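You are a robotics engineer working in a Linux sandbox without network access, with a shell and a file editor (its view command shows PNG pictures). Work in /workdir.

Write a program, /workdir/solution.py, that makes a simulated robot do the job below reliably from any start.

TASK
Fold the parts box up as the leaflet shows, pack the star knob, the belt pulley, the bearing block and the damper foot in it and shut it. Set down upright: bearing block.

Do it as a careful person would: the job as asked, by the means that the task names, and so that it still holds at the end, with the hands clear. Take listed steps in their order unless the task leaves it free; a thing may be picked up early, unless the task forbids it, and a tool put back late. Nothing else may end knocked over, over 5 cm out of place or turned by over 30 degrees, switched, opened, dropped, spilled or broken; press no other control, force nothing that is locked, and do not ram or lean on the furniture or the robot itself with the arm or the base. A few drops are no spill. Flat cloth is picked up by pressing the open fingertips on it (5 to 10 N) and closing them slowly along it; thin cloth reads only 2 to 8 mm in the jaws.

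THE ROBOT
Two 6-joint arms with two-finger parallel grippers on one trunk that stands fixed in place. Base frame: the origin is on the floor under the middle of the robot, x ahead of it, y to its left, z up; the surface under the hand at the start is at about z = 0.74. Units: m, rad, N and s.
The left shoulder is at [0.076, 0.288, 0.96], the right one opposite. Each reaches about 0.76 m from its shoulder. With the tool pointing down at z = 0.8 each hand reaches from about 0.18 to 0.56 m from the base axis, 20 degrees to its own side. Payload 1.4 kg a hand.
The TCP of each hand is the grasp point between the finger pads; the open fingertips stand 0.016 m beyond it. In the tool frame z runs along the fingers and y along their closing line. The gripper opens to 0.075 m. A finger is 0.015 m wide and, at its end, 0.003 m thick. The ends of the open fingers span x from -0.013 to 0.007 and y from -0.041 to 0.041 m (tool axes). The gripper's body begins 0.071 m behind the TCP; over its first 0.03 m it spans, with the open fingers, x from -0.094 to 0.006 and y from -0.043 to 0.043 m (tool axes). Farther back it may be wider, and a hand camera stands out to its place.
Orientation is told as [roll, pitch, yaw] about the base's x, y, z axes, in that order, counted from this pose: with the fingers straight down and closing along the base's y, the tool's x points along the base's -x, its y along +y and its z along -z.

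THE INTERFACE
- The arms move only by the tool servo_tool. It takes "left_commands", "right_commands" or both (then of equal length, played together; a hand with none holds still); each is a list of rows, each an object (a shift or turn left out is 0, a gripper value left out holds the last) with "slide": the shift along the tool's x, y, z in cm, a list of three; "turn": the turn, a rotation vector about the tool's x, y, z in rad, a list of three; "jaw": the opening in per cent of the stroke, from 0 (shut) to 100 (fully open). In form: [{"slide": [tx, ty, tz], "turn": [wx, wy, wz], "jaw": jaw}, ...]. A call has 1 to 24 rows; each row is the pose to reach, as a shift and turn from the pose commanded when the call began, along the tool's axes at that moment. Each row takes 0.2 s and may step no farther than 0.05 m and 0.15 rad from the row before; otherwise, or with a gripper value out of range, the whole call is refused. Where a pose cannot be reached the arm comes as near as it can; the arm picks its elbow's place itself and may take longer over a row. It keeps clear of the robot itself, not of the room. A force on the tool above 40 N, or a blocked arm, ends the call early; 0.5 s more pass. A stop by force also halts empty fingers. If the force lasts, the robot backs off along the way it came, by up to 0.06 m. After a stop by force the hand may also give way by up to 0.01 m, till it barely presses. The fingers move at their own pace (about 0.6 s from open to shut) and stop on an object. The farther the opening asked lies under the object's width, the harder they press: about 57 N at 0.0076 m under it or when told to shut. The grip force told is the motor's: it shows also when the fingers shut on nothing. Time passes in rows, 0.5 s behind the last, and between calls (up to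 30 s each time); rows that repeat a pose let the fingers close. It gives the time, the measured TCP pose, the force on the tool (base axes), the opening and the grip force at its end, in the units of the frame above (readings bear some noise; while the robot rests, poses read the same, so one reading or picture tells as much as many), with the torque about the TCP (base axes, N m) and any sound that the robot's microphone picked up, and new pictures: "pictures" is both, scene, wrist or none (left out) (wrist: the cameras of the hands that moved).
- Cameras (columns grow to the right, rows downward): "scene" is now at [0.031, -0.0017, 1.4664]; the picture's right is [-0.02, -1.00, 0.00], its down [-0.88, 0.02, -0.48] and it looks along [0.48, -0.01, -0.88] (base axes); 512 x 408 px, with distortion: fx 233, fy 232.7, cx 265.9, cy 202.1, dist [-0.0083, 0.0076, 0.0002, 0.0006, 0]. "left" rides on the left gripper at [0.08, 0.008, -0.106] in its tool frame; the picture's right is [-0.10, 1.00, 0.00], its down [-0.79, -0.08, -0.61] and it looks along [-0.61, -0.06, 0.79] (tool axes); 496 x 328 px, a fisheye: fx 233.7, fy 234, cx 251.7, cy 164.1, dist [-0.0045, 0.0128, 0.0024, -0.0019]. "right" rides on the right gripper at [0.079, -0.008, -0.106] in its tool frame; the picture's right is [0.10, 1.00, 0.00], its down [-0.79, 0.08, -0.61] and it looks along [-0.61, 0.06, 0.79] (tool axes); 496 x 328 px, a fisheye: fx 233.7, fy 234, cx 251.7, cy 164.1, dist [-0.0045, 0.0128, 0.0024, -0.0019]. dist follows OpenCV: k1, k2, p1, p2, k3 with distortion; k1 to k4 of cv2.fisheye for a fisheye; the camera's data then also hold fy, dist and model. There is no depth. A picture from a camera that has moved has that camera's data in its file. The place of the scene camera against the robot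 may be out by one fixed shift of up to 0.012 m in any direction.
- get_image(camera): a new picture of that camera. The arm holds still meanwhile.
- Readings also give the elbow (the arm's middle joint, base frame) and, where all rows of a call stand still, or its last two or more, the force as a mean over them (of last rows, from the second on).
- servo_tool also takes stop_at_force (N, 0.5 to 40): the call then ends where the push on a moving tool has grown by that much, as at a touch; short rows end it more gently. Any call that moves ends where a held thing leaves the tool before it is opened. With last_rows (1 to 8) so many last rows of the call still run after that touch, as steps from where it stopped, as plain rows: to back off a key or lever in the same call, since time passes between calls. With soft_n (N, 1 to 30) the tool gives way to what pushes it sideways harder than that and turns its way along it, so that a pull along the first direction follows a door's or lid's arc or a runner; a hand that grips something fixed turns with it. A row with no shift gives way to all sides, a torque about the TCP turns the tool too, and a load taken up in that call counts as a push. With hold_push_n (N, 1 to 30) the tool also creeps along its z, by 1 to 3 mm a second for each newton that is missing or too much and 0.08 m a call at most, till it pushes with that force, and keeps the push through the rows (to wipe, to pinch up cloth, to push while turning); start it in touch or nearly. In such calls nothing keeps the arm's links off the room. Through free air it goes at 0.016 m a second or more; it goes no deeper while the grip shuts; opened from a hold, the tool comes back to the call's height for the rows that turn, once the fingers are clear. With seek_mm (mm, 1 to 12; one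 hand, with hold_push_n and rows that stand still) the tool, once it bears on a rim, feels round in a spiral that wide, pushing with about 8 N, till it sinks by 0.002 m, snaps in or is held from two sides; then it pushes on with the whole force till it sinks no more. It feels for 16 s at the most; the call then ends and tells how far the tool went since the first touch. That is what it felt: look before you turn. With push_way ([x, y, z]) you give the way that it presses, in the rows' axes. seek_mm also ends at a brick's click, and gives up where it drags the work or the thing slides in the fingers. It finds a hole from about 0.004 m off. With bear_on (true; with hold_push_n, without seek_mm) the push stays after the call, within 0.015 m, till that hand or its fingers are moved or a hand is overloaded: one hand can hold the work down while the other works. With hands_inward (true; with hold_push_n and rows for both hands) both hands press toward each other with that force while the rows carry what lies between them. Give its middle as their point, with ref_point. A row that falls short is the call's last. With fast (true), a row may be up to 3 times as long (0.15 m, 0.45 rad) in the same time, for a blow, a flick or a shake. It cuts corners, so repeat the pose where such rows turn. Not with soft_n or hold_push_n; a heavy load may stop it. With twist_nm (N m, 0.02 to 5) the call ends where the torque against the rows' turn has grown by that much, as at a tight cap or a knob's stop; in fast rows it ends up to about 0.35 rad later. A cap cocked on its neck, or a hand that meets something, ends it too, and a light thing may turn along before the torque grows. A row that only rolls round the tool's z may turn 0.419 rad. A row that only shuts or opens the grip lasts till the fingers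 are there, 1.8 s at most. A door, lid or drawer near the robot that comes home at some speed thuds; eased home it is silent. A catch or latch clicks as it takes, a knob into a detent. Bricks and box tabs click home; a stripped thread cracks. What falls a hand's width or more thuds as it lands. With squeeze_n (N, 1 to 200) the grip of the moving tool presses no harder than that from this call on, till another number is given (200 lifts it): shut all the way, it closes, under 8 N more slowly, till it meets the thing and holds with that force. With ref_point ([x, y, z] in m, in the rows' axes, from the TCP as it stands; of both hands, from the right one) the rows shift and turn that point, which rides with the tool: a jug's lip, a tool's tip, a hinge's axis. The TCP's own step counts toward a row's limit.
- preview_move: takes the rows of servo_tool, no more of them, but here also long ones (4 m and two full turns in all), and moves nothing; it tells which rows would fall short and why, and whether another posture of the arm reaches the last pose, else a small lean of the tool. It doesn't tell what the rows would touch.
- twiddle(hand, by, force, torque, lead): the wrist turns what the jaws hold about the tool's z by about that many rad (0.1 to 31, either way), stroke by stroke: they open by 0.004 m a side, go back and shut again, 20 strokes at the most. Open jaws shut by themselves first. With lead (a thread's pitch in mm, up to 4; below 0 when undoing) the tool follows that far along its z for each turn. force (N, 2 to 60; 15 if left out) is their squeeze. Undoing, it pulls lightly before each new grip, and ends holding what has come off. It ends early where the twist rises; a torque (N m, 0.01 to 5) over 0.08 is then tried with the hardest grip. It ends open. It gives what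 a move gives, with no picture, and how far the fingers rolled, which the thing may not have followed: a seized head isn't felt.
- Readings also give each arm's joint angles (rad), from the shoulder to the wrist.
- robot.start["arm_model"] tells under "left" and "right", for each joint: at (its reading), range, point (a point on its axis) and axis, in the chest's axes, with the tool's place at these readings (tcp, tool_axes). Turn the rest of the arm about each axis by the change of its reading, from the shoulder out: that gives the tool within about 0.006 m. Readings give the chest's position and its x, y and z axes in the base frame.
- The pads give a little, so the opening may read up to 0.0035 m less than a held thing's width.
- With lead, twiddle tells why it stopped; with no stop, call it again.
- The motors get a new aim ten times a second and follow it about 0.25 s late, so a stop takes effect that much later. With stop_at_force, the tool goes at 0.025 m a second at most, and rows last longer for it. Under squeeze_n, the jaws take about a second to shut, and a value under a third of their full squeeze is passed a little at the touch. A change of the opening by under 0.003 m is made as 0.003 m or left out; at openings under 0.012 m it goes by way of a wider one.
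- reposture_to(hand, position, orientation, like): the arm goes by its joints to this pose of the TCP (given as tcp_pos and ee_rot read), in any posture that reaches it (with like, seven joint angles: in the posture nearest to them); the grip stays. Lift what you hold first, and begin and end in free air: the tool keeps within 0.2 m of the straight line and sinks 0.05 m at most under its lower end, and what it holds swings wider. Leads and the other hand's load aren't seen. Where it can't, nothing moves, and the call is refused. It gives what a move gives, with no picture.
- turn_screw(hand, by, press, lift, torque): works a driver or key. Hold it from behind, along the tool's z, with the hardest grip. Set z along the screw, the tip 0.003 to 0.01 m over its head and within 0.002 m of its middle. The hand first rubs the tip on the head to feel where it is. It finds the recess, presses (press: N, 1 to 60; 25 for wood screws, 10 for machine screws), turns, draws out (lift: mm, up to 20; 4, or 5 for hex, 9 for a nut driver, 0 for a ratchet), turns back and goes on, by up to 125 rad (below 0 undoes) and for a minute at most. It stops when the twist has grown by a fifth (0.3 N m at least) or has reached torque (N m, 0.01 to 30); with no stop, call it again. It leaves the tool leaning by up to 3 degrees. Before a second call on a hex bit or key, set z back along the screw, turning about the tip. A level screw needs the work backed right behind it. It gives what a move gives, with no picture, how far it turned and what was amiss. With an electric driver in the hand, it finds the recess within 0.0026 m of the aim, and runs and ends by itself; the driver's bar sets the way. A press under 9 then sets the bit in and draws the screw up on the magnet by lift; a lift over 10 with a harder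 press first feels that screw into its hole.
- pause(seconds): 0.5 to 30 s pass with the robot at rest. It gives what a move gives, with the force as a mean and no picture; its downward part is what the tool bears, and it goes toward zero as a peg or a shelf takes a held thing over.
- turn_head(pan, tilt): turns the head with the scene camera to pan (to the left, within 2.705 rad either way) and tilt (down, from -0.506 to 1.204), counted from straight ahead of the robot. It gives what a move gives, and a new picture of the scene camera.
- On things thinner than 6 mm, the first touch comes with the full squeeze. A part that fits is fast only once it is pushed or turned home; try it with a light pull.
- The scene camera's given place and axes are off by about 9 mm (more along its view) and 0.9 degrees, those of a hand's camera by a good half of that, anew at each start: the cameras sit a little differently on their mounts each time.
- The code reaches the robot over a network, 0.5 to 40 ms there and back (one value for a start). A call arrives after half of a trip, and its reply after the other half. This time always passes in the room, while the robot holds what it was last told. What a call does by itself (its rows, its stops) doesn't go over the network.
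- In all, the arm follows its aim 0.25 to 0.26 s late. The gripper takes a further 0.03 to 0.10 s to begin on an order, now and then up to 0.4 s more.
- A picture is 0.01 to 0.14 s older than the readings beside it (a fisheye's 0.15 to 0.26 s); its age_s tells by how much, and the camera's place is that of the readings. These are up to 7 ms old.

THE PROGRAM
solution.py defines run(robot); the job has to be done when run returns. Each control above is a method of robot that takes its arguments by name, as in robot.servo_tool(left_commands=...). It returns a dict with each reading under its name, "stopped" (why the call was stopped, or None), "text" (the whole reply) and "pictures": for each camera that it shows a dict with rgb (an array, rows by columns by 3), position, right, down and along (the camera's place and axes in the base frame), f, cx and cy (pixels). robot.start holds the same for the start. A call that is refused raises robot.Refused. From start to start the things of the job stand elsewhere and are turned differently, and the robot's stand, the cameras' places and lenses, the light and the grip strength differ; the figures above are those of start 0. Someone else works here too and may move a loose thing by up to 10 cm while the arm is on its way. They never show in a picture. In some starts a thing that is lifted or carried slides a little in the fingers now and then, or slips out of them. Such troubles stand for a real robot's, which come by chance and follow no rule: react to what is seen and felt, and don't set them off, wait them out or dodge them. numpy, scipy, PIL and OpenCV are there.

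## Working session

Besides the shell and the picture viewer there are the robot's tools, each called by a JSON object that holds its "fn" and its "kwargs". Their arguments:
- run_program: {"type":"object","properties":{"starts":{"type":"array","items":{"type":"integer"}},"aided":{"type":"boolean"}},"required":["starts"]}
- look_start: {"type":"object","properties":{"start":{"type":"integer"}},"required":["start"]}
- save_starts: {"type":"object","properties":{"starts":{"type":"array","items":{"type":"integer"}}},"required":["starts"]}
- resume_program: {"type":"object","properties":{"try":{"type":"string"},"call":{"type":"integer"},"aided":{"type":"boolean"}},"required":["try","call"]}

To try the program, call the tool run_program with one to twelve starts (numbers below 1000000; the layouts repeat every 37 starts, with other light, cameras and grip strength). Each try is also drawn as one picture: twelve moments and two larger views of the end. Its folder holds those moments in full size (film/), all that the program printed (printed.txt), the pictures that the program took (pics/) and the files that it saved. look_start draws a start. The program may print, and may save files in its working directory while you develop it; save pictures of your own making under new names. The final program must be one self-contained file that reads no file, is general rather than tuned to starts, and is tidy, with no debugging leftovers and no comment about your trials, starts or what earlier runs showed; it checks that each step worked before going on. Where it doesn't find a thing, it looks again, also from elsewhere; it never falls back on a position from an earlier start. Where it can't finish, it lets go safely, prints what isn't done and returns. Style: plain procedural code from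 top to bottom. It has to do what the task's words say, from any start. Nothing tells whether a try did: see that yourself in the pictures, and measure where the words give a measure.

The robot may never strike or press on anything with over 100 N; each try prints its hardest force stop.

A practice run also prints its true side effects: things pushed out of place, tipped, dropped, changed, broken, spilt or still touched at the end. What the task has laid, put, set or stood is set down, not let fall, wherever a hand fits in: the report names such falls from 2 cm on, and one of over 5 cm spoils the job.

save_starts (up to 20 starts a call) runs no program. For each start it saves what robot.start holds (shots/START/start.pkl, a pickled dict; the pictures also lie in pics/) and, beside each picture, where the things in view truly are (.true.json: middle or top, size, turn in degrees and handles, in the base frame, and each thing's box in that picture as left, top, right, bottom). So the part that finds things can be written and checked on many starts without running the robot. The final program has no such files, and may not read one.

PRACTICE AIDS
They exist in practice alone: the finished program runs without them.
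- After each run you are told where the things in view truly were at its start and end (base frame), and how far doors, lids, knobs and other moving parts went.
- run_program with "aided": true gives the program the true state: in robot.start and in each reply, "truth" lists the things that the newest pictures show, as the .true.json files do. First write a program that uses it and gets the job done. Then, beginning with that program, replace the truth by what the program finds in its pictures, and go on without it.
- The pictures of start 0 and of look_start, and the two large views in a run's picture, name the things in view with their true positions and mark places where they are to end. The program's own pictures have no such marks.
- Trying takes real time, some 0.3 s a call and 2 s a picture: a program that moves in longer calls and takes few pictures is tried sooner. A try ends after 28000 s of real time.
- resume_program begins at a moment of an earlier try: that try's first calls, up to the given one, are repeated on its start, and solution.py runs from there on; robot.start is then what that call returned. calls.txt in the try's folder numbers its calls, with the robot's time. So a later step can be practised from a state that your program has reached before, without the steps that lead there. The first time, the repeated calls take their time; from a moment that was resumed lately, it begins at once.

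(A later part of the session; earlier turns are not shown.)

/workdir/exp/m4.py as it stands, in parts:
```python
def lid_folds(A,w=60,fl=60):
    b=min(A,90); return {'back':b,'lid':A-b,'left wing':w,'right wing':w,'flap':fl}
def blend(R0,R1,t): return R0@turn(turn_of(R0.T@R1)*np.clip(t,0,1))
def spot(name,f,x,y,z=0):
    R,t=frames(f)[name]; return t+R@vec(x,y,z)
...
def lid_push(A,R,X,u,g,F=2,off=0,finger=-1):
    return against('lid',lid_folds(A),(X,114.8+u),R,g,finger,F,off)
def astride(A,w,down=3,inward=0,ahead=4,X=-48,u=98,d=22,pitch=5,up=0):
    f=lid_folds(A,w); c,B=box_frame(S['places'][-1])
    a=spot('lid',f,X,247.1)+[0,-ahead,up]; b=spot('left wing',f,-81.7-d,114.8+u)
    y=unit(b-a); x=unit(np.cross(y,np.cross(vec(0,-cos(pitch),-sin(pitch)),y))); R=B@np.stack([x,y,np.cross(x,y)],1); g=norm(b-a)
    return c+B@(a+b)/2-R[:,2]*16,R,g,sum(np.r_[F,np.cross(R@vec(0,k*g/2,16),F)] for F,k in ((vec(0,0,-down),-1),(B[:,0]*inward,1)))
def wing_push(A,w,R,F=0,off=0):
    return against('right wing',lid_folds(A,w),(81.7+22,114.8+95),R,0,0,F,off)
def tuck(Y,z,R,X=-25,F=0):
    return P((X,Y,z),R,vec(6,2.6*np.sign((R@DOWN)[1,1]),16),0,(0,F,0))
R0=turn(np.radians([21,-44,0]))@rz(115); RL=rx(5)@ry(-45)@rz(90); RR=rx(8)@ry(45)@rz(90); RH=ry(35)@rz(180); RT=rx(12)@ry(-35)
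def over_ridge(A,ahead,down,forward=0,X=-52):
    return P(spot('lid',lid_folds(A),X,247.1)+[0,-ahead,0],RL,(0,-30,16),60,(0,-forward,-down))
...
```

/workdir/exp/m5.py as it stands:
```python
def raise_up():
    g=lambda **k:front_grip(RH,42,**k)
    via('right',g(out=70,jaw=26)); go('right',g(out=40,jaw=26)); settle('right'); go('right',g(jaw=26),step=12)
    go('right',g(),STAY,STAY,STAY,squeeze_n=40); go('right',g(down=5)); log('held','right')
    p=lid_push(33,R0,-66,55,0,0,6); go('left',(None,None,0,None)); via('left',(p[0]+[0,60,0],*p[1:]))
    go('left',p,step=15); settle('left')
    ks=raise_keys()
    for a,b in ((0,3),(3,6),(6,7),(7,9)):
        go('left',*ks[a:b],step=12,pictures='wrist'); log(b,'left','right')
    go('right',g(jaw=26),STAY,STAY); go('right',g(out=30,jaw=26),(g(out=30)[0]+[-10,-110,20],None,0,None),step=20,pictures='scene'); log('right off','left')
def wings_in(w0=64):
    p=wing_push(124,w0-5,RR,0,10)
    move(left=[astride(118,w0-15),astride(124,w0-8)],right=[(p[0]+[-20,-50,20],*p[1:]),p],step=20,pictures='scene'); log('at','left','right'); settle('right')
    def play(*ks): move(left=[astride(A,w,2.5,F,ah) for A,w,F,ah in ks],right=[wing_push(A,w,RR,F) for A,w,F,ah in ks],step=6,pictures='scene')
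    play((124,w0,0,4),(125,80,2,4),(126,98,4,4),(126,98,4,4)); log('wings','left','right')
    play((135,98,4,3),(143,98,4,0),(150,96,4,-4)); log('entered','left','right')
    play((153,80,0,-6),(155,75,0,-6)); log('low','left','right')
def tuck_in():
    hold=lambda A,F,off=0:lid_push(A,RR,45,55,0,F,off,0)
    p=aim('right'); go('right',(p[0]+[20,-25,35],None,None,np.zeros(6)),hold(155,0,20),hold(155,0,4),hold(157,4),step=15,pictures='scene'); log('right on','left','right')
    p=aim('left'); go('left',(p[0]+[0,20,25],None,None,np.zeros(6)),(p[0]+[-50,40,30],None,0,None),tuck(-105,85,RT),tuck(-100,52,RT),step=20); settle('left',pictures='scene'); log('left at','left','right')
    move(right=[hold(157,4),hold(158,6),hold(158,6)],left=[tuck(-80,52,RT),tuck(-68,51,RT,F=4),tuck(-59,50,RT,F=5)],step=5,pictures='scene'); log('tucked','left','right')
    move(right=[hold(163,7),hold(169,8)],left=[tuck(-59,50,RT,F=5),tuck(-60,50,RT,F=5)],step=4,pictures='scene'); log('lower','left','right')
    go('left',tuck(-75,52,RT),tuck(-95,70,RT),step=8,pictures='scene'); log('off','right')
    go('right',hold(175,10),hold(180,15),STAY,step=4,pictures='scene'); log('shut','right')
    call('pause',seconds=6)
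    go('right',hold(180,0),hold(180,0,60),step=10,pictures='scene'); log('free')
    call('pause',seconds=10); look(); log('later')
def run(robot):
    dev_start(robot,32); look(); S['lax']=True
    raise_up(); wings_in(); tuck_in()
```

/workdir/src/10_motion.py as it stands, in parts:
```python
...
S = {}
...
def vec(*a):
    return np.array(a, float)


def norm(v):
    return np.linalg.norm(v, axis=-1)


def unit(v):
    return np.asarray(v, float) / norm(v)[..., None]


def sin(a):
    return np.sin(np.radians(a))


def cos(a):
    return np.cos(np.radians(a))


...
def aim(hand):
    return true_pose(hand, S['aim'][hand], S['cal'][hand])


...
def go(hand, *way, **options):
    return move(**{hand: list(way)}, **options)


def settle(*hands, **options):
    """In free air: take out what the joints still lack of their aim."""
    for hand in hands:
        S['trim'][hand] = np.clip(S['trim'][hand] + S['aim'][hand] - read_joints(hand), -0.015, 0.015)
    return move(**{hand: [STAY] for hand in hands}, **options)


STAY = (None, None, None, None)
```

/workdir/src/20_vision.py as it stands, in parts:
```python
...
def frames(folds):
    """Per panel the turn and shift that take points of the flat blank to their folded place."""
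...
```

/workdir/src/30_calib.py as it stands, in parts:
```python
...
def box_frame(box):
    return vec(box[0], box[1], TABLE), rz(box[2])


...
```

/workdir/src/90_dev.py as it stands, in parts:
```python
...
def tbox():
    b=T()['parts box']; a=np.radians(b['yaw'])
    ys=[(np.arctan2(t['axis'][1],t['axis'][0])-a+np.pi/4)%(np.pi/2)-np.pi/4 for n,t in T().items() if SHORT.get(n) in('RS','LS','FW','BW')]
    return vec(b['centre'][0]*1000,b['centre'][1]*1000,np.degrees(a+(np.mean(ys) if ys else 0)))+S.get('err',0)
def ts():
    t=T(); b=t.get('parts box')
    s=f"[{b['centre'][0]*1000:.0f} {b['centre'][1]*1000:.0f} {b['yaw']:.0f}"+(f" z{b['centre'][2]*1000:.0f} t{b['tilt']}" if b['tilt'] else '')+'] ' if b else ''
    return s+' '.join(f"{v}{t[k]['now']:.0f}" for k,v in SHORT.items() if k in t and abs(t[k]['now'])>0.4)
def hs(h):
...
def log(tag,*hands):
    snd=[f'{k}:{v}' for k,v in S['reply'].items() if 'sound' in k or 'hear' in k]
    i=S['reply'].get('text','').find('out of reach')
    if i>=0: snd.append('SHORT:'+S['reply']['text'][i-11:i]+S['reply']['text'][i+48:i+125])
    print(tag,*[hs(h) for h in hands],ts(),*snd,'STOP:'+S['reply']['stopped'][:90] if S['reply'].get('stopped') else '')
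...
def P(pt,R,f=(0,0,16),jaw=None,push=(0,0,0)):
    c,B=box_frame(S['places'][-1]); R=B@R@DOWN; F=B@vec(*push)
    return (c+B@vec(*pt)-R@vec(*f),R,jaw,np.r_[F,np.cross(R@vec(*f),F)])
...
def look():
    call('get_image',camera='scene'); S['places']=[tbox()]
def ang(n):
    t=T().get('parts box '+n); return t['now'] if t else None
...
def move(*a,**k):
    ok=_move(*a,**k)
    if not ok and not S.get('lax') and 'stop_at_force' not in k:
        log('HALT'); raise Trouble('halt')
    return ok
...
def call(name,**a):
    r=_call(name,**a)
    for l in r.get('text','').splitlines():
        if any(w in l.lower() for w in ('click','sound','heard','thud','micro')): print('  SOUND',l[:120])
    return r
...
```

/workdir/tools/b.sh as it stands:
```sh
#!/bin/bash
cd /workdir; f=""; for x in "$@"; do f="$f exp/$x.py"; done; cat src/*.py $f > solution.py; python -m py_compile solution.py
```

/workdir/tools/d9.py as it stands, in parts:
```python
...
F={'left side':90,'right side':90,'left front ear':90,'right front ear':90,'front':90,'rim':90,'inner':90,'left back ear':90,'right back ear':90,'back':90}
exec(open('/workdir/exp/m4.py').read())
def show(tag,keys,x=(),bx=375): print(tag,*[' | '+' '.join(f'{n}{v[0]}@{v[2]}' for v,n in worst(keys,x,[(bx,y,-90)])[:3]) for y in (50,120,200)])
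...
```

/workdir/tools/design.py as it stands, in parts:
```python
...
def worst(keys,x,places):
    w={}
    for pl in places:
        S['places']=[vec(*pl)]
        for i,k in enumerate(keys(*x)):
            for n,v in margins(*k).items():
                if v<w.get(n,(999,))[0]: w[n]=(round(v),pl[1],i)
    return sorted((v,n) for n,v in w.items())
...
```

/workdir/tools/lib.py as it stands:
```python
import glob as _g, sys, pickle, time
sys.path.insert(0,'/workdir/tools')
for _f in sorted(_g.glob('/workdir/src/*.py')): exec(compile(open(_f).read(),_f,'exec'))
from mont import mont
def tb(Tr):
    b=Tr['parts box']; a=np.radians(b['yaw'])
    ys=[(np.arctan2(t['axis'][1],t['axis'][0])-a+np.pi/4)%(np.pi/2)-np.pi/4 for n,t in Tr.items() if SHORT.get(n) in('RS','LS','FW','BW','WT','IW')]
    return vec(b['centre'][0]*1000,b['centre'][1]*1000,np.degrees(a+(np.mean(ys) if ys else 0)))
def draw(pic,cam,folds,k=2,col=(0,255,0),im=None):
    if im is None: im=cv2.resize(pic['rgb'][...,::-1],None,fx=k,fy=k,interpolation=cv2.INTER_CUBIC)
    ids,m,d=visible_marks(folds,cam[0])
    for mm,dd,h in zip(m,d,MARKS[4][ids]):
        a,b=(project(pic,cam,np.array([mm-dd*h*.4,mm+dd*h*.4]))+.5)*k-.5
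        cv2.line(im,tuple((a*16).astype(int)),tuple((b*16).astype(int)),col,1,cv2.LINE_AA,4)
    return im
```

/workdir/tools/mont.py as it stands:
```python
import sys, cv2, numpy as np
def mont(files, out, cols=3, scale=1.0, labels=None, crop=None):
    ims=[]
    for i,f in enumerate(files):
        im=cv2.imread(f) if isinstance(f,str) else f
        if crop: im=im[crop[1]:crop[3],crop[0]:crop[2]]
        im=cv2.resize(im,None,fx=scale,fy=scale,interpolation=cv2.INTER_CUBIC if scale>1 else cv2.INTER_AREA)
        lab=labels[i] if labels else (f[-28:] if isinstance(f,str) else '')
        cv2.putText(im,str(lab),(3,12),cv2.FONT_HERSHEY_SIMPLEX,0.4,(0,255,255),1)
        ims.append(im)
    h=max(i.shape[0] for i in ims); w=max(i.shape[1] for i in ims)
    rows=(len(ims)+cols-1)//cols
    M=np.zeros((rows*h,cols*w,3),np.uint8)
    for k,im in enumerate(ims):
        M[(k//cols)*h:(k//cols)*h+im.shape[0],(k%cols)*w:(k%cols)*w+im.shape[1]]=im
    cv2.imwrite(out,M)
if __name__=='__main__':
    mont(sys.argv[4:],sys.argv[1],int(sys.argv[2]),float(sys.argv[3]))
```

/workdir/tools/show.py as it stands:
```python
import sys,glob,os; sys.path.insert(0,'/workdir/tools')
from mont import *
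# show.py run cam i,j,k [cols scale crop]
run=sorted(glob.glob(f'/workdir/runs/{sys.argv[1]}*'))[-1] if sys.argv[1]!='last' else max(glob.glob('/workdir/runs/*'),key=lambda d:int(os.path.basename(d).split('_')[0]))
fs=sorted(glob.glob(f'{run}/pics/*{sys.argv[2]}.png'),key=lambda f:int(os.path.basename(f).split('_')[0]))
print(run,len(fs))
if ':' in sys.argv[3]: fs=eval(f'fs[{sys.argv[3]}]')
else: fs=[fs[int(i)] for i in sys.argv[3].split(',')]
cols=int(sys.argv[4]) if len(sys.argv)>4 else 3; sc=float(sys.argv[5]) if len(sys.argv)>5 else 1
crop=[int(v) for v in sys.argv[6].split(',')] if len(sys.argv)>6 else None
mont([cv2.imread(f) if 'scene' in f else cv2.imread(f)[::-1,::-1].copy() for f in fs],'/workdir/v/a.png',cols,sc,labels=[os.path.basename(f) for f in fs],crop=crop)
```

{"fn": "resume_program", "kwargs": {"try": "064_start32", "call": 236, "aided": true}}

```text
start 32: the program ran to its end; ended at 517 s after 37 calls; force stops 0; side effects: order box left dust is still touched; order box lid is still touched; picture: runs/066_start32/film.png
truly, at the start (base frame, m): parts box middle [0.428, 0.115, 0.741], turned -88.0 degrees; star knob middle [0.292, -0.097, 0.756], turned -109.0 degrees; parts box inside top [0.43, 0.115, 0.743], turned -88.0 degrees; belt pulley middle [0.269, -0.165, 0.755], turned -109.0 degrees; bearing block middle [0.385, -0.129, 0.758], turned -19.0 degrees; damper foot middle [0.362, -0.197, 0.756], turned -109.0 degrees; order tray middle [0.328, -0.147, 0.747], turned -109.0 degrees; parts box wall top middle [0.31, 0.111, 0.741], turned to -0.0 degrees (shut 90.0, open 0.0); parts box front wall middle [0.335, 0.112, 0.741], turned to -0.0 degrees (shut 90.0, open 0.0); parts box inner wall middle [0.285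, 0.111, 0.741], turned to 0.0 degrees (shut 90.0, open 0.0); parts box right front ear middle [0.336, 0.004, 0.741], turned to -0.0 degrees (shut 90.0, open 0.0); parts box left front ear middle [0.33, 0.22, 0.741], turned to -0.0 degrees (shut 90.0, open 0.0); parts box right side middle [0.431, 0.007, 0.741], turned to 0.0 degrees (shut 90.0, open 0.0); parts box left side middle [0.425, 0.223, 0.741], turned to 0.0 degrees (shut 90.0, open 0.0); parts box back wall middle [0.521, 0.117, 0.741], turned to -0.0 degrees (shut 90.0, open 0.0); parts box right back ear middle [0.523, 0.009, 0.741], turned to 0.0 degrees (shut 90.0, open 0.0)
truly, at the end (base frame, m): parts box middle [0.232, 0.055, 0.742], turned -31.0 degrees; star knob middle [0.254, 0.01, 0.755], turned -91.0 degrees; parts box inside top [0.233, 0.057, 0.744], turned -31.0 degrees; belt pulley middle [0.183, 0.052, 0.754], turned -95.0 degrees; bearing block middle [0.22, 0.087, 0.758], turned 87.0 degrees; damper foot middle [0.278, 0.05, 0.756], turned -83.0 degrees; parts box lid middle [0.259, 0.099, 0.849], turned to 18.1 degrees (shut 90.0, open 0.0); parts box back wall middle [0.27, 0.116, 0.764], turned to 89.3 degrees (shut 90.0, open 0.0); parts box right lid wing middle [0.327, 0.04, 0.847], turned to 65.7 degrees (shut 90.0, open 0.0); parts box right back ear middle [0.321, 0.081, 0.764], turned to 89.5 degrees (shut 90.0, open 0.0); parts box left back ear middle [0.215, 0.145, 0.763], turned to 89.5 degrees (shut 90.0, open 0.0); parts box left lid wing middle [0.177, 0.131, 0.847], turned to 72.4 degrees (shut 90.0, open 0.0); parts box lid flap middle [0.24, 0.067, 0.915], turned to 64.3 degrees (shut 90.0, open 0.0); parts box right side middle [0.306, 0.01, 0.764], turned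 to 89.8 degrees (shut 90.0, open 0.0); parts box left side middle [0.159, 0.1, 0.764], turned to 91.6 degrees (shut 90.0, open 0.0); parts box wall top middle [0.197, -0.004, 0.785], turned to 87.9 degrees (shut 90.0, open 0.0)
truly, parts that move: parts box wall top turns from 90 (shut) to 0 (open) degrees: -0 at the start, -0 to 98.5 on the way, 87.9 at the end; parts box front wall turns from 90 (shut) to 0 (open) degrees: -0 at the start, -0 to 90.7 on the way, 89.3 at the end; parts box inner wall turns from 90 (shut) to 0 (open) degrees: 0 at the start, 0 to 110.4 on the way, 91.1 at the end; parts box right front ear turns from 90 (shut) to 0 (open) degrees: -0 at the start, -26.9 to 143.9 on the way, 89.5 at the end; parts box left front ear turns from 90 (shut) to 0 (open) degrees: -0 at the start, -29.5 to 140.3 on the way, 89.6 at the end; parts box right side turns from 90 (shut) to 0 (open) degrees: 0 at the start, 0 to 145.7 on the way, 89.8 at the end; parts box left side turns from 90 (shut) to 0 (open) degrees: 0 at the start, 0 to 147 on the way, 91.6 at the end; parts box back wall turns from 90 (shut) to 0 (open) degrees: -0 at the start, -0.9 to 90.6 on the way, 89.3 at the end
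held r e[-0.1  0.1 -0.2] F[ 0  2 10] g9 [384 107 -88] RS90 LS92 RFE90 LFE90 RBE85 LBE88 FW89 WT89 IW92 BW39 
3 l e[-2.7 -3.2 -3.5] F[-2  3 -1] g0 r e[ 0.   0.4 -0.1] F[1 1 6] g9 [385 106 -89 z743 t1] RS90 RFE90 LFE90 LBE89 FW90 WT89 IW92 LID3 FL64 LW72 
6 l e[-1.4  0.4 -2.3] F[-1  6  0] g60 r e[ 0.   0.4 -0.1] F[ 1 -1  8] g9 [386 105 -89 z743 t2] RS90 RFE90 LFE90 FW90 WT89 IW92 LID16 FL64 LW72 RW66 
7 l e[-0.9  0.1 -1.3] F[0 4 0] g60 r e[ 0.   0.3 -0.1] F[0 0 7] g9 [386 106 -89 z743 t2] RS90 RFE90 LFE90 FW90 WT89 IW92 LID21 FL64 LW72 RW66 
9 l e[-2.4  3.5 -4.8] F[-1  2  0] g60 r e[ 0.   0.3 -0.1] F[1 0 7] g9 [386 106 -89 z743 t1] RS90 RFE90 LFE90 FW90 WT89 IW92 LID28 FL64 LW72 RW66 
right off l e[-3.1  1.7 -5.4] F[-1  2  0] g60 [368 112 -79] RS90 LS92 RFE90 LBE90 BW90 LID20 FL64 LW72 RW66 
at l e[-3.5  1.1 -4. ] F[-1 -2  0] g63 r e[ 1.2 -2.   0.3] F[ 2 -2  0] g0 [344 116 -67] RS90 LS92 RFE90 RBE90 LBE90 BW89 LID19 FL64 LW72 RW66 
wings l e[ 0.9 -0.3 -2. ] F[0 1 2] g53 r e[-4.4  2.2  3.1] F[ 1 -1  0] g0 [341 116 -66] RS90 LS92 RFE90 RBE90 LBE90 BW90 LID18 FL64 LW72 RW66 
entered l e[ 1.6 -0.3 -0.2] F[-1  3  1] g53 r e[-6.1  2.7  4.5] F[ 0 -1  1] g0 [278 83 -50] RS90 RFE90 RBE88 LBE89 WT88 BW73 LID15 FL64 LW72 RW66 
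low l e[-3.4  2.2 -3.3] F[-1  2  0] g56 r e[-0.6 -0.4 -0.6] F[0 1 1] g0 [277 82 -50] RS90 RFE90 RBE88 LBE89 WT88 BW71 LID14 FL64 LW72 RW66 
right on l e[-3.5  2.  -3.4] F[-1  1  0] g56 r e[ 3.4 -4.8 -6.8] F[ 0 -1  1] g0 [277 82 -50] RS90 LS92 RFE90 RBE88 LBE89 BW71 LID14 FL64 LW72 RW66 
left at l e[-0.7  0.4 -0. ] F[-1 -1  0] g0 r e[ 3.6 -5.2 -7.2] F[ 1 -1  1] g0 [239 58 -32] RS90 LS92 RBE90 LBE90 WT88 BW91 LID24 FL64 LW72 RW66 
tucked l e[ 2.1 14.7  5.1] F[-1 -2  1] g0 r e[  6.5  -9.  -11.3] F[0 1 1] g0 [239 58 -32] RS90 LS92 RFE90 RBE89 LBE89 BW87 LID18 FL64 LW72 RW66 
lower l e[ 2.5 15.2  5.5] F[ 1  2 -1] g0 r e[  9.7  -9.8 -14.9] F[0 0 1] g0 [239 58 -32] RS90 LS92 RFE90 RBE89 LBE89 BW87 LID18 FL64 LW72 RW66 
off r e[  9.7  -9.9 -15. ] F[0 0 0] g0 [233 55 -31 z742 t1] RS90 LS92 RFE90 RBE90 LBE90 BW89 LID18 FL64 LW72 RW66 
shut r e[ 18.3  -9.9 -24.8] F[1 0 1] g0 [233 55 -31] RS90 LS92 RFE90 RBE90 LBE90 BW89 LID18 FL64 LW72 RW66 
free [232 55 -31] RS90 LS92 RBE90 LBE90 WT88 BW89 LID18 FL64 LW72 RW66 
later [232 55 -31] RS90 LS92 RBE90 LBE90 WT88 BW89 LID18 FL64 LW72 RW66
```

```bash
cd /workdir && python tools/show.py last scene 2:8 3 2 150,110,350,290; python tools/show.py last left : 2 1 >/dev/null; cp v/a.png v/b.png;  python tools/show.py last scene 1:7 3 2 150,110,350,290
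```

```text
/workdir/runs/066_start32 15
/workdir/runs/066_start32 15
```

View /workdir/v/b.png

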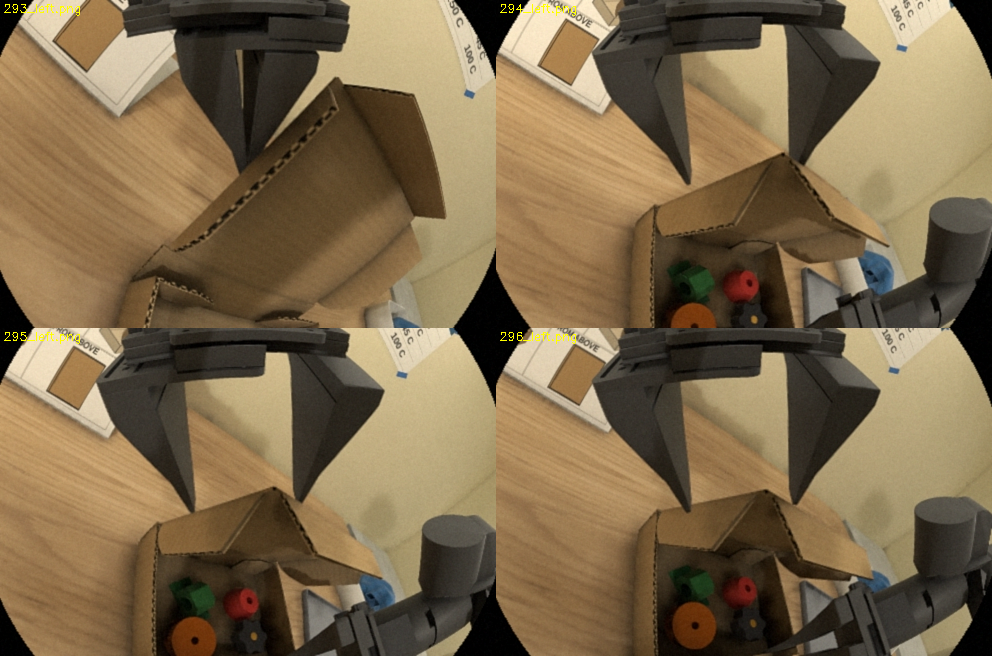

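View /workdir/v/a.png

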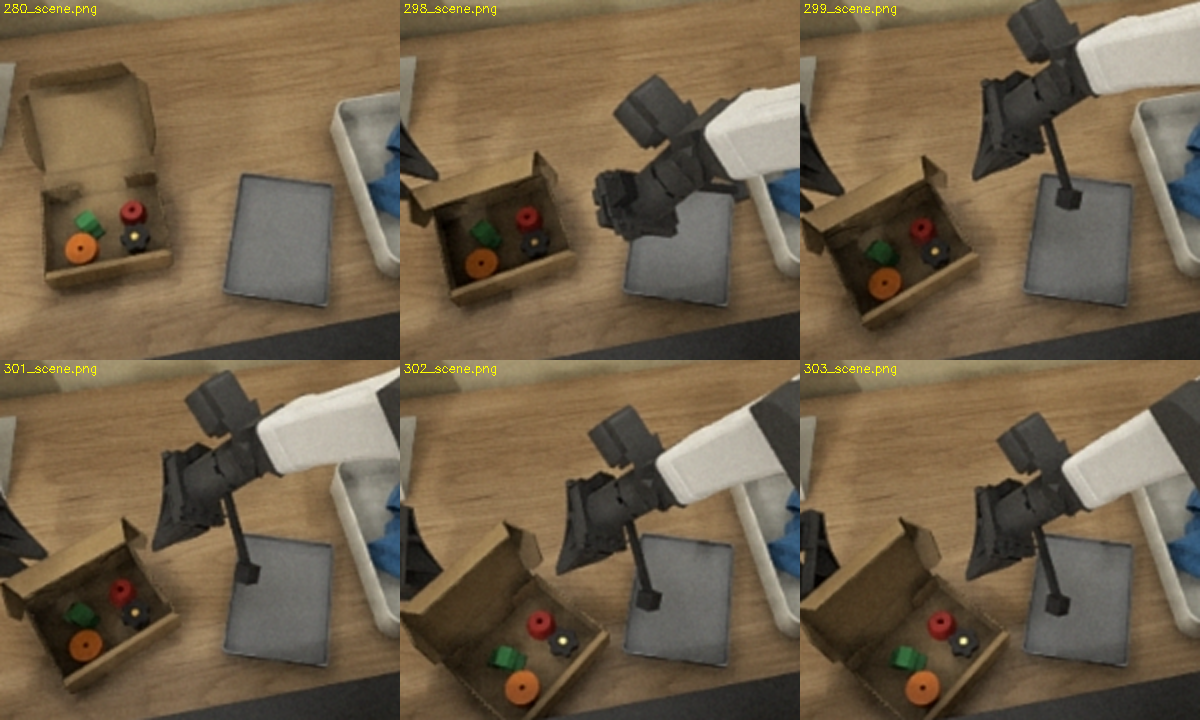

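```bash
cd /workdir && python - <<'EOF'
s=open('exp/m4.py').read()
s=s.replace("a=spot('lid',f,X,247.1)+[0,-ahead,up]","a=spot('flap',f,X,247.1+ahead)+[0,0,up]").replace("ahead=4,X=-48","ahead=11,X=-50")
s=s[:s.index("def over_ridge")]+'''def on_flap(A,r,down,up=0,X=-54):
    return P(spot('flap',lid_folds(A),X,247.1+r)+[0,0,up],RL,(0,-30,16),60,(0,0,-down))
def raise_keys():
    return [lid_push(A,blend(R0,RL,(A-45)/50),X,u,g,F) for A,X,u,g,F in ((40,-66,55,0,1),(55,-66,60,0,2),(70,-64,72,0,2),(85,-60,92,20,2),(100,-56,108,50,2),(112,-54,120,60,1.5))]+[on_flap(113,2,0,8),on_flap(113,11,0,3),on_flap(115,11,3.5)]
'''
open('exp/m4.py','w').write(s)
s=open('exp/m5.py').read()
s=s.replace("play((124,w0,0,4),(125,80,2,4),(126,98,4,4),(126,98,4,4))","play((124,w0,0,11),(125,80,2,11),(126,98,4,11),(126,98,4,11))").replace("play((135,98,4,3),(143,98,4,0),(150,96,4,-4))","play((135,98,4,10),(143,98,4,9),(150,96,4,8))").replace("play((153,80,0,-6),(155,75,0,-6))","play((153,80,0,8),(155,75,0,8))")
s=s.replace("for a,b in ((0,3),(3,6),(6,7),(7,9)):","for a,b in ((0,6),(6,8),(8,9)):").replace("    raise_up(); wings_in(); tuck_in()","    raise_up(); b=S['places'][-1]\n    if norm(tbox()[:2]-b[:2])>8: return\n    wings_in()\n    if norm(tbox()[:2]-b[:2])>12: return\n    tuck_in()")
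open('exp/m5.py','w').write(s)
s=open('src/90_dev.py').read()
s=s.replace("if k in t and abs(t[k]['now'])>0.4)","if k in t and abs(t[k]['now'])>0.4 and v not in S.get('mute',()))")
open('src/90_dev.py','w').write(s)
EOF
sed -i "s/dev_start(robot,32); look(); S\['lax'\]=True/dev_start(robot,32); look(); S['lax']=True; S['mute']='RS LS RFE LFE RBE LBE FW WT IW'.split()/" exp/m5.py; tools/b.sh m4 m5
```

```text
(no output)
```

{"fn": "resume_program", "kwargs": {"try": "064_start32", "call": 236, "aided": true}}

```text
start 32: the program ran to its end; ended at 518 s after 36 calls; force stops 0; side effects: none; picture: runs/067_start32/film.png
truly, at the start (base frame, m): parts box middle [0.428, 0.115, 0.741], turned -88.0 degrees; star knob middle [0.292, -0.097, 0.756], turned -109.0 degrees; parts box inside top [0.43, 0.115, 0.743], turned -88.0 degrees; belt pulley middle [0.269, -0.165, 0.755], turned -109.0 degrees; bearing block middle [0.385, -0.129, 0.758], turned -19.0 degrees; damper foot middle [0.362, -0.197, 0.756], turned -109.0 degrees; order tray middle [0.328, -0.147, 0.747], turned -109.0 degrees; parts box wall top middle [0.31, 0.111, 0.741], turned to -0.0 degrees (shut 90.0, open 0.0); parts box front wall middle [0.335, 0.112, 0.741], turned to -0.0 degrees (shut 90.0, open 0.0); parts box inner wall middle [0.285, 0.111, 0.741], turned to 0.0 degrees (shut 90.0, open 0.0); parts box right front ear middle [0.336, 0.004, 0.741], turned to -0.0 degrees (shut 90.0, open 0.0); parts box left front ear middle [0.33, 0.22, 0.741], turned to -0.0 degrees (shut 90.0, open 0.0); parts box right side middle [0.431, 0.007, 0.741], turned to 0.0 degrees (shut 90.0, open 0.0); parts box left side middle [0.425, 0.223, 0.741], turned to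 0.0 degrees (shut 90.0, open 0.0); parts box back wall middle [0.521, 0.117, 0.741], turned to -0.0 degrees (shut 90.0, open 0.0); parts box right back ear middle [0.523, 0.009, 0.741], turned to 0.0 degrees (shut 90.0, open 0.0)
truly, at the end (base frame, m): parts box middle [0.386, 0.108, 0.741], turned -90.0 degrees; star knob middle [0.36, 0.068, 0.755], turned -152.0 degrees; parts box inside top [0.388, 0.108, 0.743], turned -90.0 degrees; belt pulley middle [0.357, 0.145, 0.758], turned -151.0 degrees; bearing block middle [0.4, 0.136, 0.757], turned 31.0 degrees; damper foot middle [0.404, 0.067, 0.755], turned -141.0 degrees; parts box wall top middle [0.318, 0.108, 0.785], turned to 87.7 degrees (shut 90.0, open 0.0); parts box front wall middle [0.315, 0.108, 0.763], turned to 89.3 degrees (shut 90.0, open 0.0); parts box inner wall middle [0.322, 0.108, 0.764], turned to 91.3 degrees (shut 90.0, open 0.0); parts box left front ear middle [0.318, 0.167, 0.762], turned to 89.6 degrees (shut 90.0, open 0.0); parts box right side middle [0.387, 0.022, 0.763], turned to 89.8 degrees (shut 90.0, open 0.0); parts box right front ear middle [0.318, 0.049, 0.763], turned to 89.5 degrees (shut 90.0, open 0.0); parts box right back ear middle [0.457, 0.046, 0.763], turned to 85.9 degrees (shut 90.0, open 0.0); parts box right lid wing middle [0.51, 0.02, 0.839], turned to 65.8 degrees (shut 90.0, open 0.0); parts box left side middle [0.386, 0.194, 0.763], turned to 91.6 degrees (shut 90.0, open 0.0); parts box lid middle [0.521, 0.109, 0.829], turned to 17.8 degrees (shut 90.0, open 0.0)
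truly, parts that move: parts box wall top turns from 90 (shut) to 0 (open) degrees: -0 at the start, -0 to 89.1 on the way, 87.7 at the end; parts box front wall turns from 90 (shut) to 0 (open) degrees: -0 at the start, -0 to 90.5 on the way, 89.3 at the end; parts box inner wall turns from 90 (shut) to 0 (open) degrees: 0 at the start, 0 to 91.7 on the way, 91.3 at the end; parts box right front ear turns from 90 (shut) to 0 (open) degrees: -0 at the start, -0 to 89.5 on the way, 89.5 at the end; parts box left front ear turns from 90 (shut) to 0 (open) degrees: -0 at the start, -0 to 89.6 on the way, 89.6 at the end; parts box right side turns from 90 (shut) to 0 (open) degrees: 0 at the start, 0 to 89.9 on the way, 89.8 at the end; parts box left side turns from 90 (shut) to 0 (open) degrees: 0 at the start, 0 to 91.6 on the way, 91.6 at the end; parts box back wall turns from 90 (shut) to 0 (open) degrees: -0 at the start, -0 to 43.4 on the way, 43.4 at the end
held r e[ 0.4  0.8 -0.5] F[1 0 7] g9 [385 107 -88] BW38 RW66 
6 l e[-1.   1.  -1.9] F[-1  4 -1] g60 r e[-0.3  0.3 -0.5] F[ 2 -1  7] g9 [385 106 -89 z743 t1] LID22 FL64 LW72 RW66 
8 l e[ 0.5  1.2 -0.2] F[-2  3  0] g60 r e[-0.3  0.3 -0.4] F[2 1 7] g9 [385 106 -89] LID19 FL67 LW72 RW66 
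9 l e[ 0.   0.7 -1.3] F[0 2 2] g60 r e[-0.3  0.4 -0.4] F[1 1 6] g9 [385 106 -89] LID20 FL75 LW72 RW66 
right off l e[ 0.1  0.4 -1.6] F[0 2 2] g60 [385 106 -89] LID20 FL75 LW72 RW66 
at l e[-1.   0.2 -2.3] F[ 0 -2  1] g63 r e[ 1.5  1.6 -1.2] F[0 0 1] g0 [385 105 -89] LID28 FL80 LW72 RW66 
wings l e[ 0.4 -2.  -2.8] F[-3  1  2] g54 r e[-2.  -1.4  2. ] F[ 3 -3 -1] g0 [385 106 -89] LID29 FL82 LW94 RW95 
entered l e[ 1.8 -2.2 -0.3] F[-1 -1  1] g53 r e[-4.  -1.1  4.6] F[2 0 1] g0 [386 108 -90] LID43 FL86 LW92 RW87 
low l e[-3.1 -1.1 -3.1] F[-1  3  0] g57 r e[ 0.7 -2.6  1.1] F[ 0 -1  1] g0 [386 108 -90] RW66 
right on l e[-3.  -1.2 -3.1] F[ 0  2 -1] g57 r e[  3.8 -10.1  -5.8] F[ 0 -1  1] g0 [386 108 -90] BW43 RW66 
left at l e[ 0.5  0.9 -0.7] F[-1 -2  1] g0 r e[  3.7 -10.1  -6. ] F[ 1 -1  1] g0 [386 108 -90] BW43 LID18 RW66 
tucked l e[ 2.1 17.9  5.8] F[ 0 -3  0] g0 r e[  5.5 -12.3  -9.1] F[0 0 1] g0 [386 108 -90] BW43 RW66 
lower l e[ 2.8 18.5  7. ] F[ 1  1 -1] g0 r e[  8.9 -13.4 -12.6] F[0 0 2] g0 [386 108 -90] BW43 RW66 
off r e[  9.4 -13.7 -13.5] F[0 0 1] g0 [386 108 -90] BW43 RW66 
shut r e[ 13.9 -12.9 -19.2] F[ 0 -2  5] g0 [386 108 -90] BW43 RW66 
free [386 108 -90] BW43 LID18 RW66 
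later [386 108 -90] BW43 LID18 RW66
```

```bash
cd /workdir && python - <<'EOF'
s=open('exp/m4.py').read()
s=s.replace("a=spot('flap',f,X,247.1+ahead)+[0,0,up]","a=spot('lid',f,X,247.1+min(ahead+6,0))+[0,-max(ahead,-6),up]").replace("ahead=11,X=-50","ahead=6,X=-50")
s=s.replace("((vec(0,0,-down),-1),","((B@(vec(0,0,-down) if ahead>-6 else frames(f)['lid'][0][:,2]*down),-1),")
s=s.replace("[on_flap(113,2,0,8),on_flap(113,11,0,3),on_flap(115,11,3.5)]","[on_flap(113,0,0,8),on_flap(113,7,0,3),on_flap(116,6,3.5)]")
open('exp/m4.py','w').write(s)
s=open('exp/m5.py').read()
s=s.replace("play((124,w0,0,11),(125,80,2,11),(126,98,4,11),(126,98,4,11))","play((122,w0,0,5),(122,80,2,5),(123,99,4.5,4),(123,99,4.5,4))").replace("play((135,98,4,10),(143,98,4,9),(150,96,4,8))","play((128,99,4.5,-2),(134,99,4.5,-12)); log('touch','left','right'); play((143,99,4.5,-20),(151,96,4,-24))").replace("play((153,80,0,8),(155,75,0,8))","play((154,80,0,-26),(156,75,0,-26))")
s=s.replace("astride(118,w0-15),astride(124,w0-8)","astride(118,w0-15),astride(122,w0-8)").replace("wing_push(124,w0-5","wing_push(122,w0-5")
s=s.replace("    if norm(tbox()[:2]-b[:2])>12: return","    if norm(tbox()[:2]-b[:2])>12 or (ang('lid') or 0)<50: return")
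open('exp/m5.py','w').write(s)
EOF
tools/b.sh m4 m5
```

```text
(no output)
```

{"fn": "resume_program", "kwargs": {"try": "064_start32", "call": 236, "aided": true}}

```text
start 32: the program ran to its end; ended at 484 s after 26 calls; force stops 0; side effects: order box flap is still touched; picture: runs/068_start32/film.png
truly, at the start (base frame, m): parts box middle [0.428, 0.115, 0.741], turned -88.0 degrees; star knob middle [0.292, -0.097, 0.756], turned -109.0 degrees; parts box inside top [0.43, 0.115, 0.743], turned -88.0 degrees; belt pulley middle [0.269, -0.165, 0.755], turned -109.0 degrees; bearing block middle [0.385, -0.129, 0.758], turned -19.0 degrees; damper foot middle [0.362, -0.197, 0.756], turned -109.0 degrees; order tray middle [0.328, -0.147, 0.747], turned -109.0 degrees; parts box wall top middle [0.31, 0.111, 0.741], turned to -0.0 degrees (shut 90.0, open 0.0); parts box front wall middle [0.335, 0.112, 0.741], turned to -0.0 degrees (shut 90.0, open 0.0); parts box inner wall middle [0.285, 0.111, 0.741], turned to 0.0 degrees (shut 90.0, open 0.0); parts box right front ear middle [0.336, 0.004, 0.741], turned to -0.0 degrees (shut 90.0, open 0.0); parts box left front ear middle [0.33, 0.22, 0.741], turned to -0.0 degrees (shut 90.0, open 0.0); parts box right side middle [0.431, 0.007, 0.741], turned to 0.0 degrees (shut 90.0, open 0.0); parts box left side middle [0.425, 0.223, 0.741], turned to 0.0 degrees (shut 90.0, open 0.0); parts box back wall middle [0.521, 0.117, 0.741], turned to -0.0 degrees (shut 90.0, open 0.0); parts box right back ear middle [0.523, 0.009, 0.741], turned to 0.0 degrees (shut 90.0, open 0.0)
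truly, at the end (base frame, m): parts box middle [0.411, 0.108, 0.741], turned -97.0 degrees; star knob middle [0.378, 0.073, 0.755], turned -159.0 degrees; parts box inside top [0.413, 0.108, 0.743], turned -97.0 degrees; belt pulley middle [0.384, 0.149, 0.758], turned -157.0 degrees; bearing block middle [0.427, 0.134, 0.757], turned 23.0 degrees; damper foot middle [0.422, 0.065, 0.755], turned -149.0 degrees; parts box right lid wing middle [0.413, 0.019, 0.824], turned to 65.9 degrees (shut 90.0, open 0.0); parts box right side middle [0.4, 0.023, 0.763], turned to 89.8 degrees (shut 90.0, open 0.0); parts box left front ear middle [0.35, 0.175, 0.762], turned to 89.6 degrees (shut 90.0, open 0.0); parts box right front ear middle [0.336, 0.058, 0.763], turned to 89.5 degrees (shut 90.0, open 0.0); parts box lid flap middle [0.379, 0.112, 0.867], turned to 94.8 degrees (shut 90.0, open 0.0); parts box wall top middle [0.343, 0.117, 0.785], turned to 87.7 degrees (shut 90.0, open 0.0); parts box left lid wing middle [0.434, 0.192, 0.824], turned to 77.4 degrees (shut 90.0, open 0.0); parts box inner wall middle [0.347, 0.116, 0.764], turned to 91.3 degrees (shut 90.0, open 0.0); parts box front wall middle [0.34, 0.117, 0.763], turned to 89.3 degrees (shut 90.0, open 0.0); parts box left side middle [0.422, 0.194, 0.763], turned to 91.4 degrees (shut 90.0, open 0.0)
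truly, parts that move: parts box wall top turns from 90 (shut) to 0 (open) degrees: -0 at the start, -0 to 89.1 on the way, 87.7 at the end; parts box front wall turns from 90 (shut) to 0 (open) degrees: -0 at the start, -0 to 90.5 on the way, 89.3 at the end; parts box inner wall turns from 90 (shut) to 0 (open) degrees: 0 at the start, 0 to 91.7 on the way, 91.3 at the end; parts box right front ear turns from 90 (shut) to 0 (open) degrees: -0 at the start, -0 to 89.5 on the way, 89.5 at the end; parts box left front ear turns from 90 (shut) to 0 (open) degrees: -0 at the start, -0 to 89.6 on the way, 89.6 at the end; parts box right side turns from 90 (shut) to 0 (open) degrees: 0 at the start, 0 to 89.9 on the way, 89.8 at the end; parts box left side turns from 90 (shut) to 0 (open) degrees: 0 at the start, 0 to 91.6 on the way, 91.4 at the end; parts box back wall turns from 90 (shut) to 0 (open) degrees: -0 at the start, -0 to 38.7 on the way, 38.7 at the end
held r e[ 0.4 -0.8 -0.5] F[0 2 8] g9 [383 107 -88] BW39 RW66 
6 l e[-1.2  2.  -1.2] F[-1  5 -1] g60 r e[ 0.2 -0.6 -0.7] F[1 1 8] g9 [384 106 -89 z743 t1] LID21 FL64 LW72 RW66 
8 l e[-0.9  2.8 -0.2] F[-1  3  0] g60 r e[ 0.2 -0.6 -0.7] F[0 1 9] g9 [384 106 -89] LID20 FL65 LW72 RW66 
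9 l e[ 0.1  0.2 -1.7] F[-1  2  4] g60 r e[ 0.2 -0.5 -0.6] F[0 0 6] g9 [384 106 -89] LID23 FL73 LW72 RW66 
right off l e[-0.2  0.3 -1.6] F[-1  1  1] g60 [384 106 -89] LID23 FL73 LW72 RW66 
at l e[-1.7 -1.1 -1.2] F[-1  1  4] g60 r e[-0.  -2.1  0.8] F[ 2 -4  1] g0 [385 103 -90] LID30 FL73 LW72 RW66 
wings l e[ 1.7 -3.3 -1.2] F[-3  1  2] g50 r e[-0.1  1.8 -0.3] F[ 6 -3  0] g0 [387 103 -90] LID33 FL71 LW94 RW99 
touch l e[ 3.6 -9.3  4.9] F[-4  0  2] g47 r e[-0.4  3.8 -0.1] F[3 0 1] g0 [390 103 -91] LID42 FL71 LW98 RW99 
entered l e[ 4.1 -5.5  4.3] F[-1  1  3] g43 r e[-3.7  3.4  2.9] F[ 1 -1 -1] g0 [409 110 -97] LID44 FL91 LW79 RW72 
low l e[ 0.5 -4.5  2.5] F[-2  0  6] g46 r e[ 1.7  0.2 -1.4] F[0 1 1] g0 [411 108 -97] LID44 FL95 LW77 RW66
```

```bash
cd /workdir && cat >> exp/m4.py <<'EOF'
def two_tips(a,b,Fa,Fb,pitch=5):
    c,B=box_frame(S['places'][-1]); y=unit(b-a); x=unit(np.cross(y,np.cross(vec(0,-cos(pitch),-sin(pitch)),y))); R=B@np.stack([x,y,np.cross(x,y)],1); g=norm(b-a)
    return c+B@(a+b)/2-R[:,2]*16,R,g,sum(np.r_[B@F,np.cross(R@vec(0,k*g/2,16),B@F)] for F,k in ((Fa,-1),(Fb,1)))
def straddle(A,w,down=0,inward=0,off=0,u=90,X=56,wide=None):
    f=lid_folds(A,w); n=frames(f)['lid'][0][:,2]
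    b=spot('lid',f,X,114.8+u,-off)+[0,5,0]; a=spot('right wing',f,81.7+22,114.8+u+4)+[0,5,0]
    if wide is not None: a=a+(b+[45,0,-20]-a)*wide
    return two_tips(a,b,vec(-inward,0,0),n*down,8)
EOF
python - <<'EOF'
s=open('/workdir/exp/m5.py').read()
a=s.index('def wings_in'); b=s.index('def run')
s=s[:a]+'''def wings_in(w0=64):
    p=straddle(122,w0-15,off=8)
    move(left=[astride(118,w0-15),astride(122,w0-8)],right=[(p[0]+[10,-50,25],*p[1:]),p],step=20,pictures='scene'); settle('right'); log('at','left','right')
    def play(*ks): move(left=[astride(A,w,dl,F,4,up=up) for A,w,F,dl,up,dr,off in ks],right=[straddle(A,w,dr,F,off) for A,w,F,dl,up,dr,off in ks],step=6,pictures='scene')
    play((122,w0,0,3,0,0,6),(122,80,2,3,0,0,4),(123,99,4.5,3,0,0,2),(125,99,4.5,2,0,1,0),(127,99,4.5,0,9,2,0)); log('wings','left','right')
    play((135,99,4.5,0,9,2,0),(143,99,4.5,0,9,2,0),(151,97,4,0,9,2,0)); log('entered','left','right')
    play((153,80,0,0,9,3,0),(155,70,0,0,9,3.5,0)); log('low','left','right')
def tuck_in():
    hold=lambda A,F,off=0:straddle(A,70,F,0,off,60,wide=1)
    p=aim('left'); move(left=[(p[0]+[0,20,25],None,None,np.zeros(6)),(p[0]+[-50,40,30],None,0,None)],right=[straddle(156,70,3.5,wide=1),hold(157,5)],step=12,pictures='scene'); log('right on','right')
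    go('left',tuck(-105,85,RT),tuck(-100,52,RT),step=20); settle('left',pictures='scene'); log('left at','left','right')
    move(right=[hold(157,5),hold(158,6),hold(158,6)],left=[tuck(-80,52,RT),tuck(-68,51,RT,F=4),tuck(-59,50,RT,F=5)],step=5,pictures='scene'); log('tucked','left','right')
    move(right=[hold(163,7),hold(169,8)],left=[tuck(-59,50,RT,F=5),tuck(-60,50,RT,F=5)],step=4,pictures='scene'); log('lower','left','right')
    go('left',tuck(-75,52,RT),tuck(-95,70,RT),step=8,pictures='scene'); log('off','right')
    go('right',hold(175,10),hold(180,15),STAY,step=4,pictures='scene'); log('shut','right')
    call('pause',seconds=6)
    go('right',hold(180,0),hold(180,0,60),step=10,pictures='scene'); log('free')
    call('pause',seconds=10); look(); log('later')
'''+s[b:]
open('/workdir/exp/m5.py','w').write(s)
EOF
cat > tools/d9.py <<'EOF'
from design import *
F={'left side':90,'right side':90,'left front ear':90,'right front ear':90,'front':90,'rim':90,'inner':90,'left back ear':90,'right back ear':90,'back':90}
exec(open('/workdir/exp/m4.py').read())
def show(tag,keys,x=(),bx=375): print(tag,*[' | '+' '.join(f'{n}{v[0]}@{v[2]}' for v,n in worst(keys,x,[(bx,y,-90)])[:3]) for y in (50,120,200)])
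def keys():
    return [({'right':straddle(A,w,2,i),'left':astride(A,w,0,i,4,up=up)},{**F,**lid_folds(A,w)},{'right':['right wing','lid'],'left':['left wing','flap','lid']}) for A,w,i,up in ((122,50,0,0),(126,99,4,9),(140,99,4,9),(153,95,4,9))]
show('w',keys)
def keys():
    return [({'left':tuck(Y,z,RT,-25,f),'right':straddle(A,70,8,0,0,60,wide=1)},{**F,**lid_folds(A,90,fl)},{'left':['flap','rim','inner','front','lid'],'right':['lid']}) for Y,z,f,A,fl in ((-95,52,0,158,55),(-59,50,5,158,100),(-60,50,5,168,100),(-95,70,0,180,90))]
show('t',keys)
EOF
cd tools; python d9.py; cd ..; tools/b.sh m4 m5
```

```text
w  | r:flap19@1 lq548@1 l:left side53@3  | r:flap19@1 rreach36@0 rq445@0  | rreach-17@0 rq4-4@0 r:flap19@1
t  | lplate26@0 r:right side33@2 l:left front ear42@1  | lplate26@0 r:right side33@2 l:left front ear42@1  | lplate26@0 r:right side33@2 l:left front ear42@1
```

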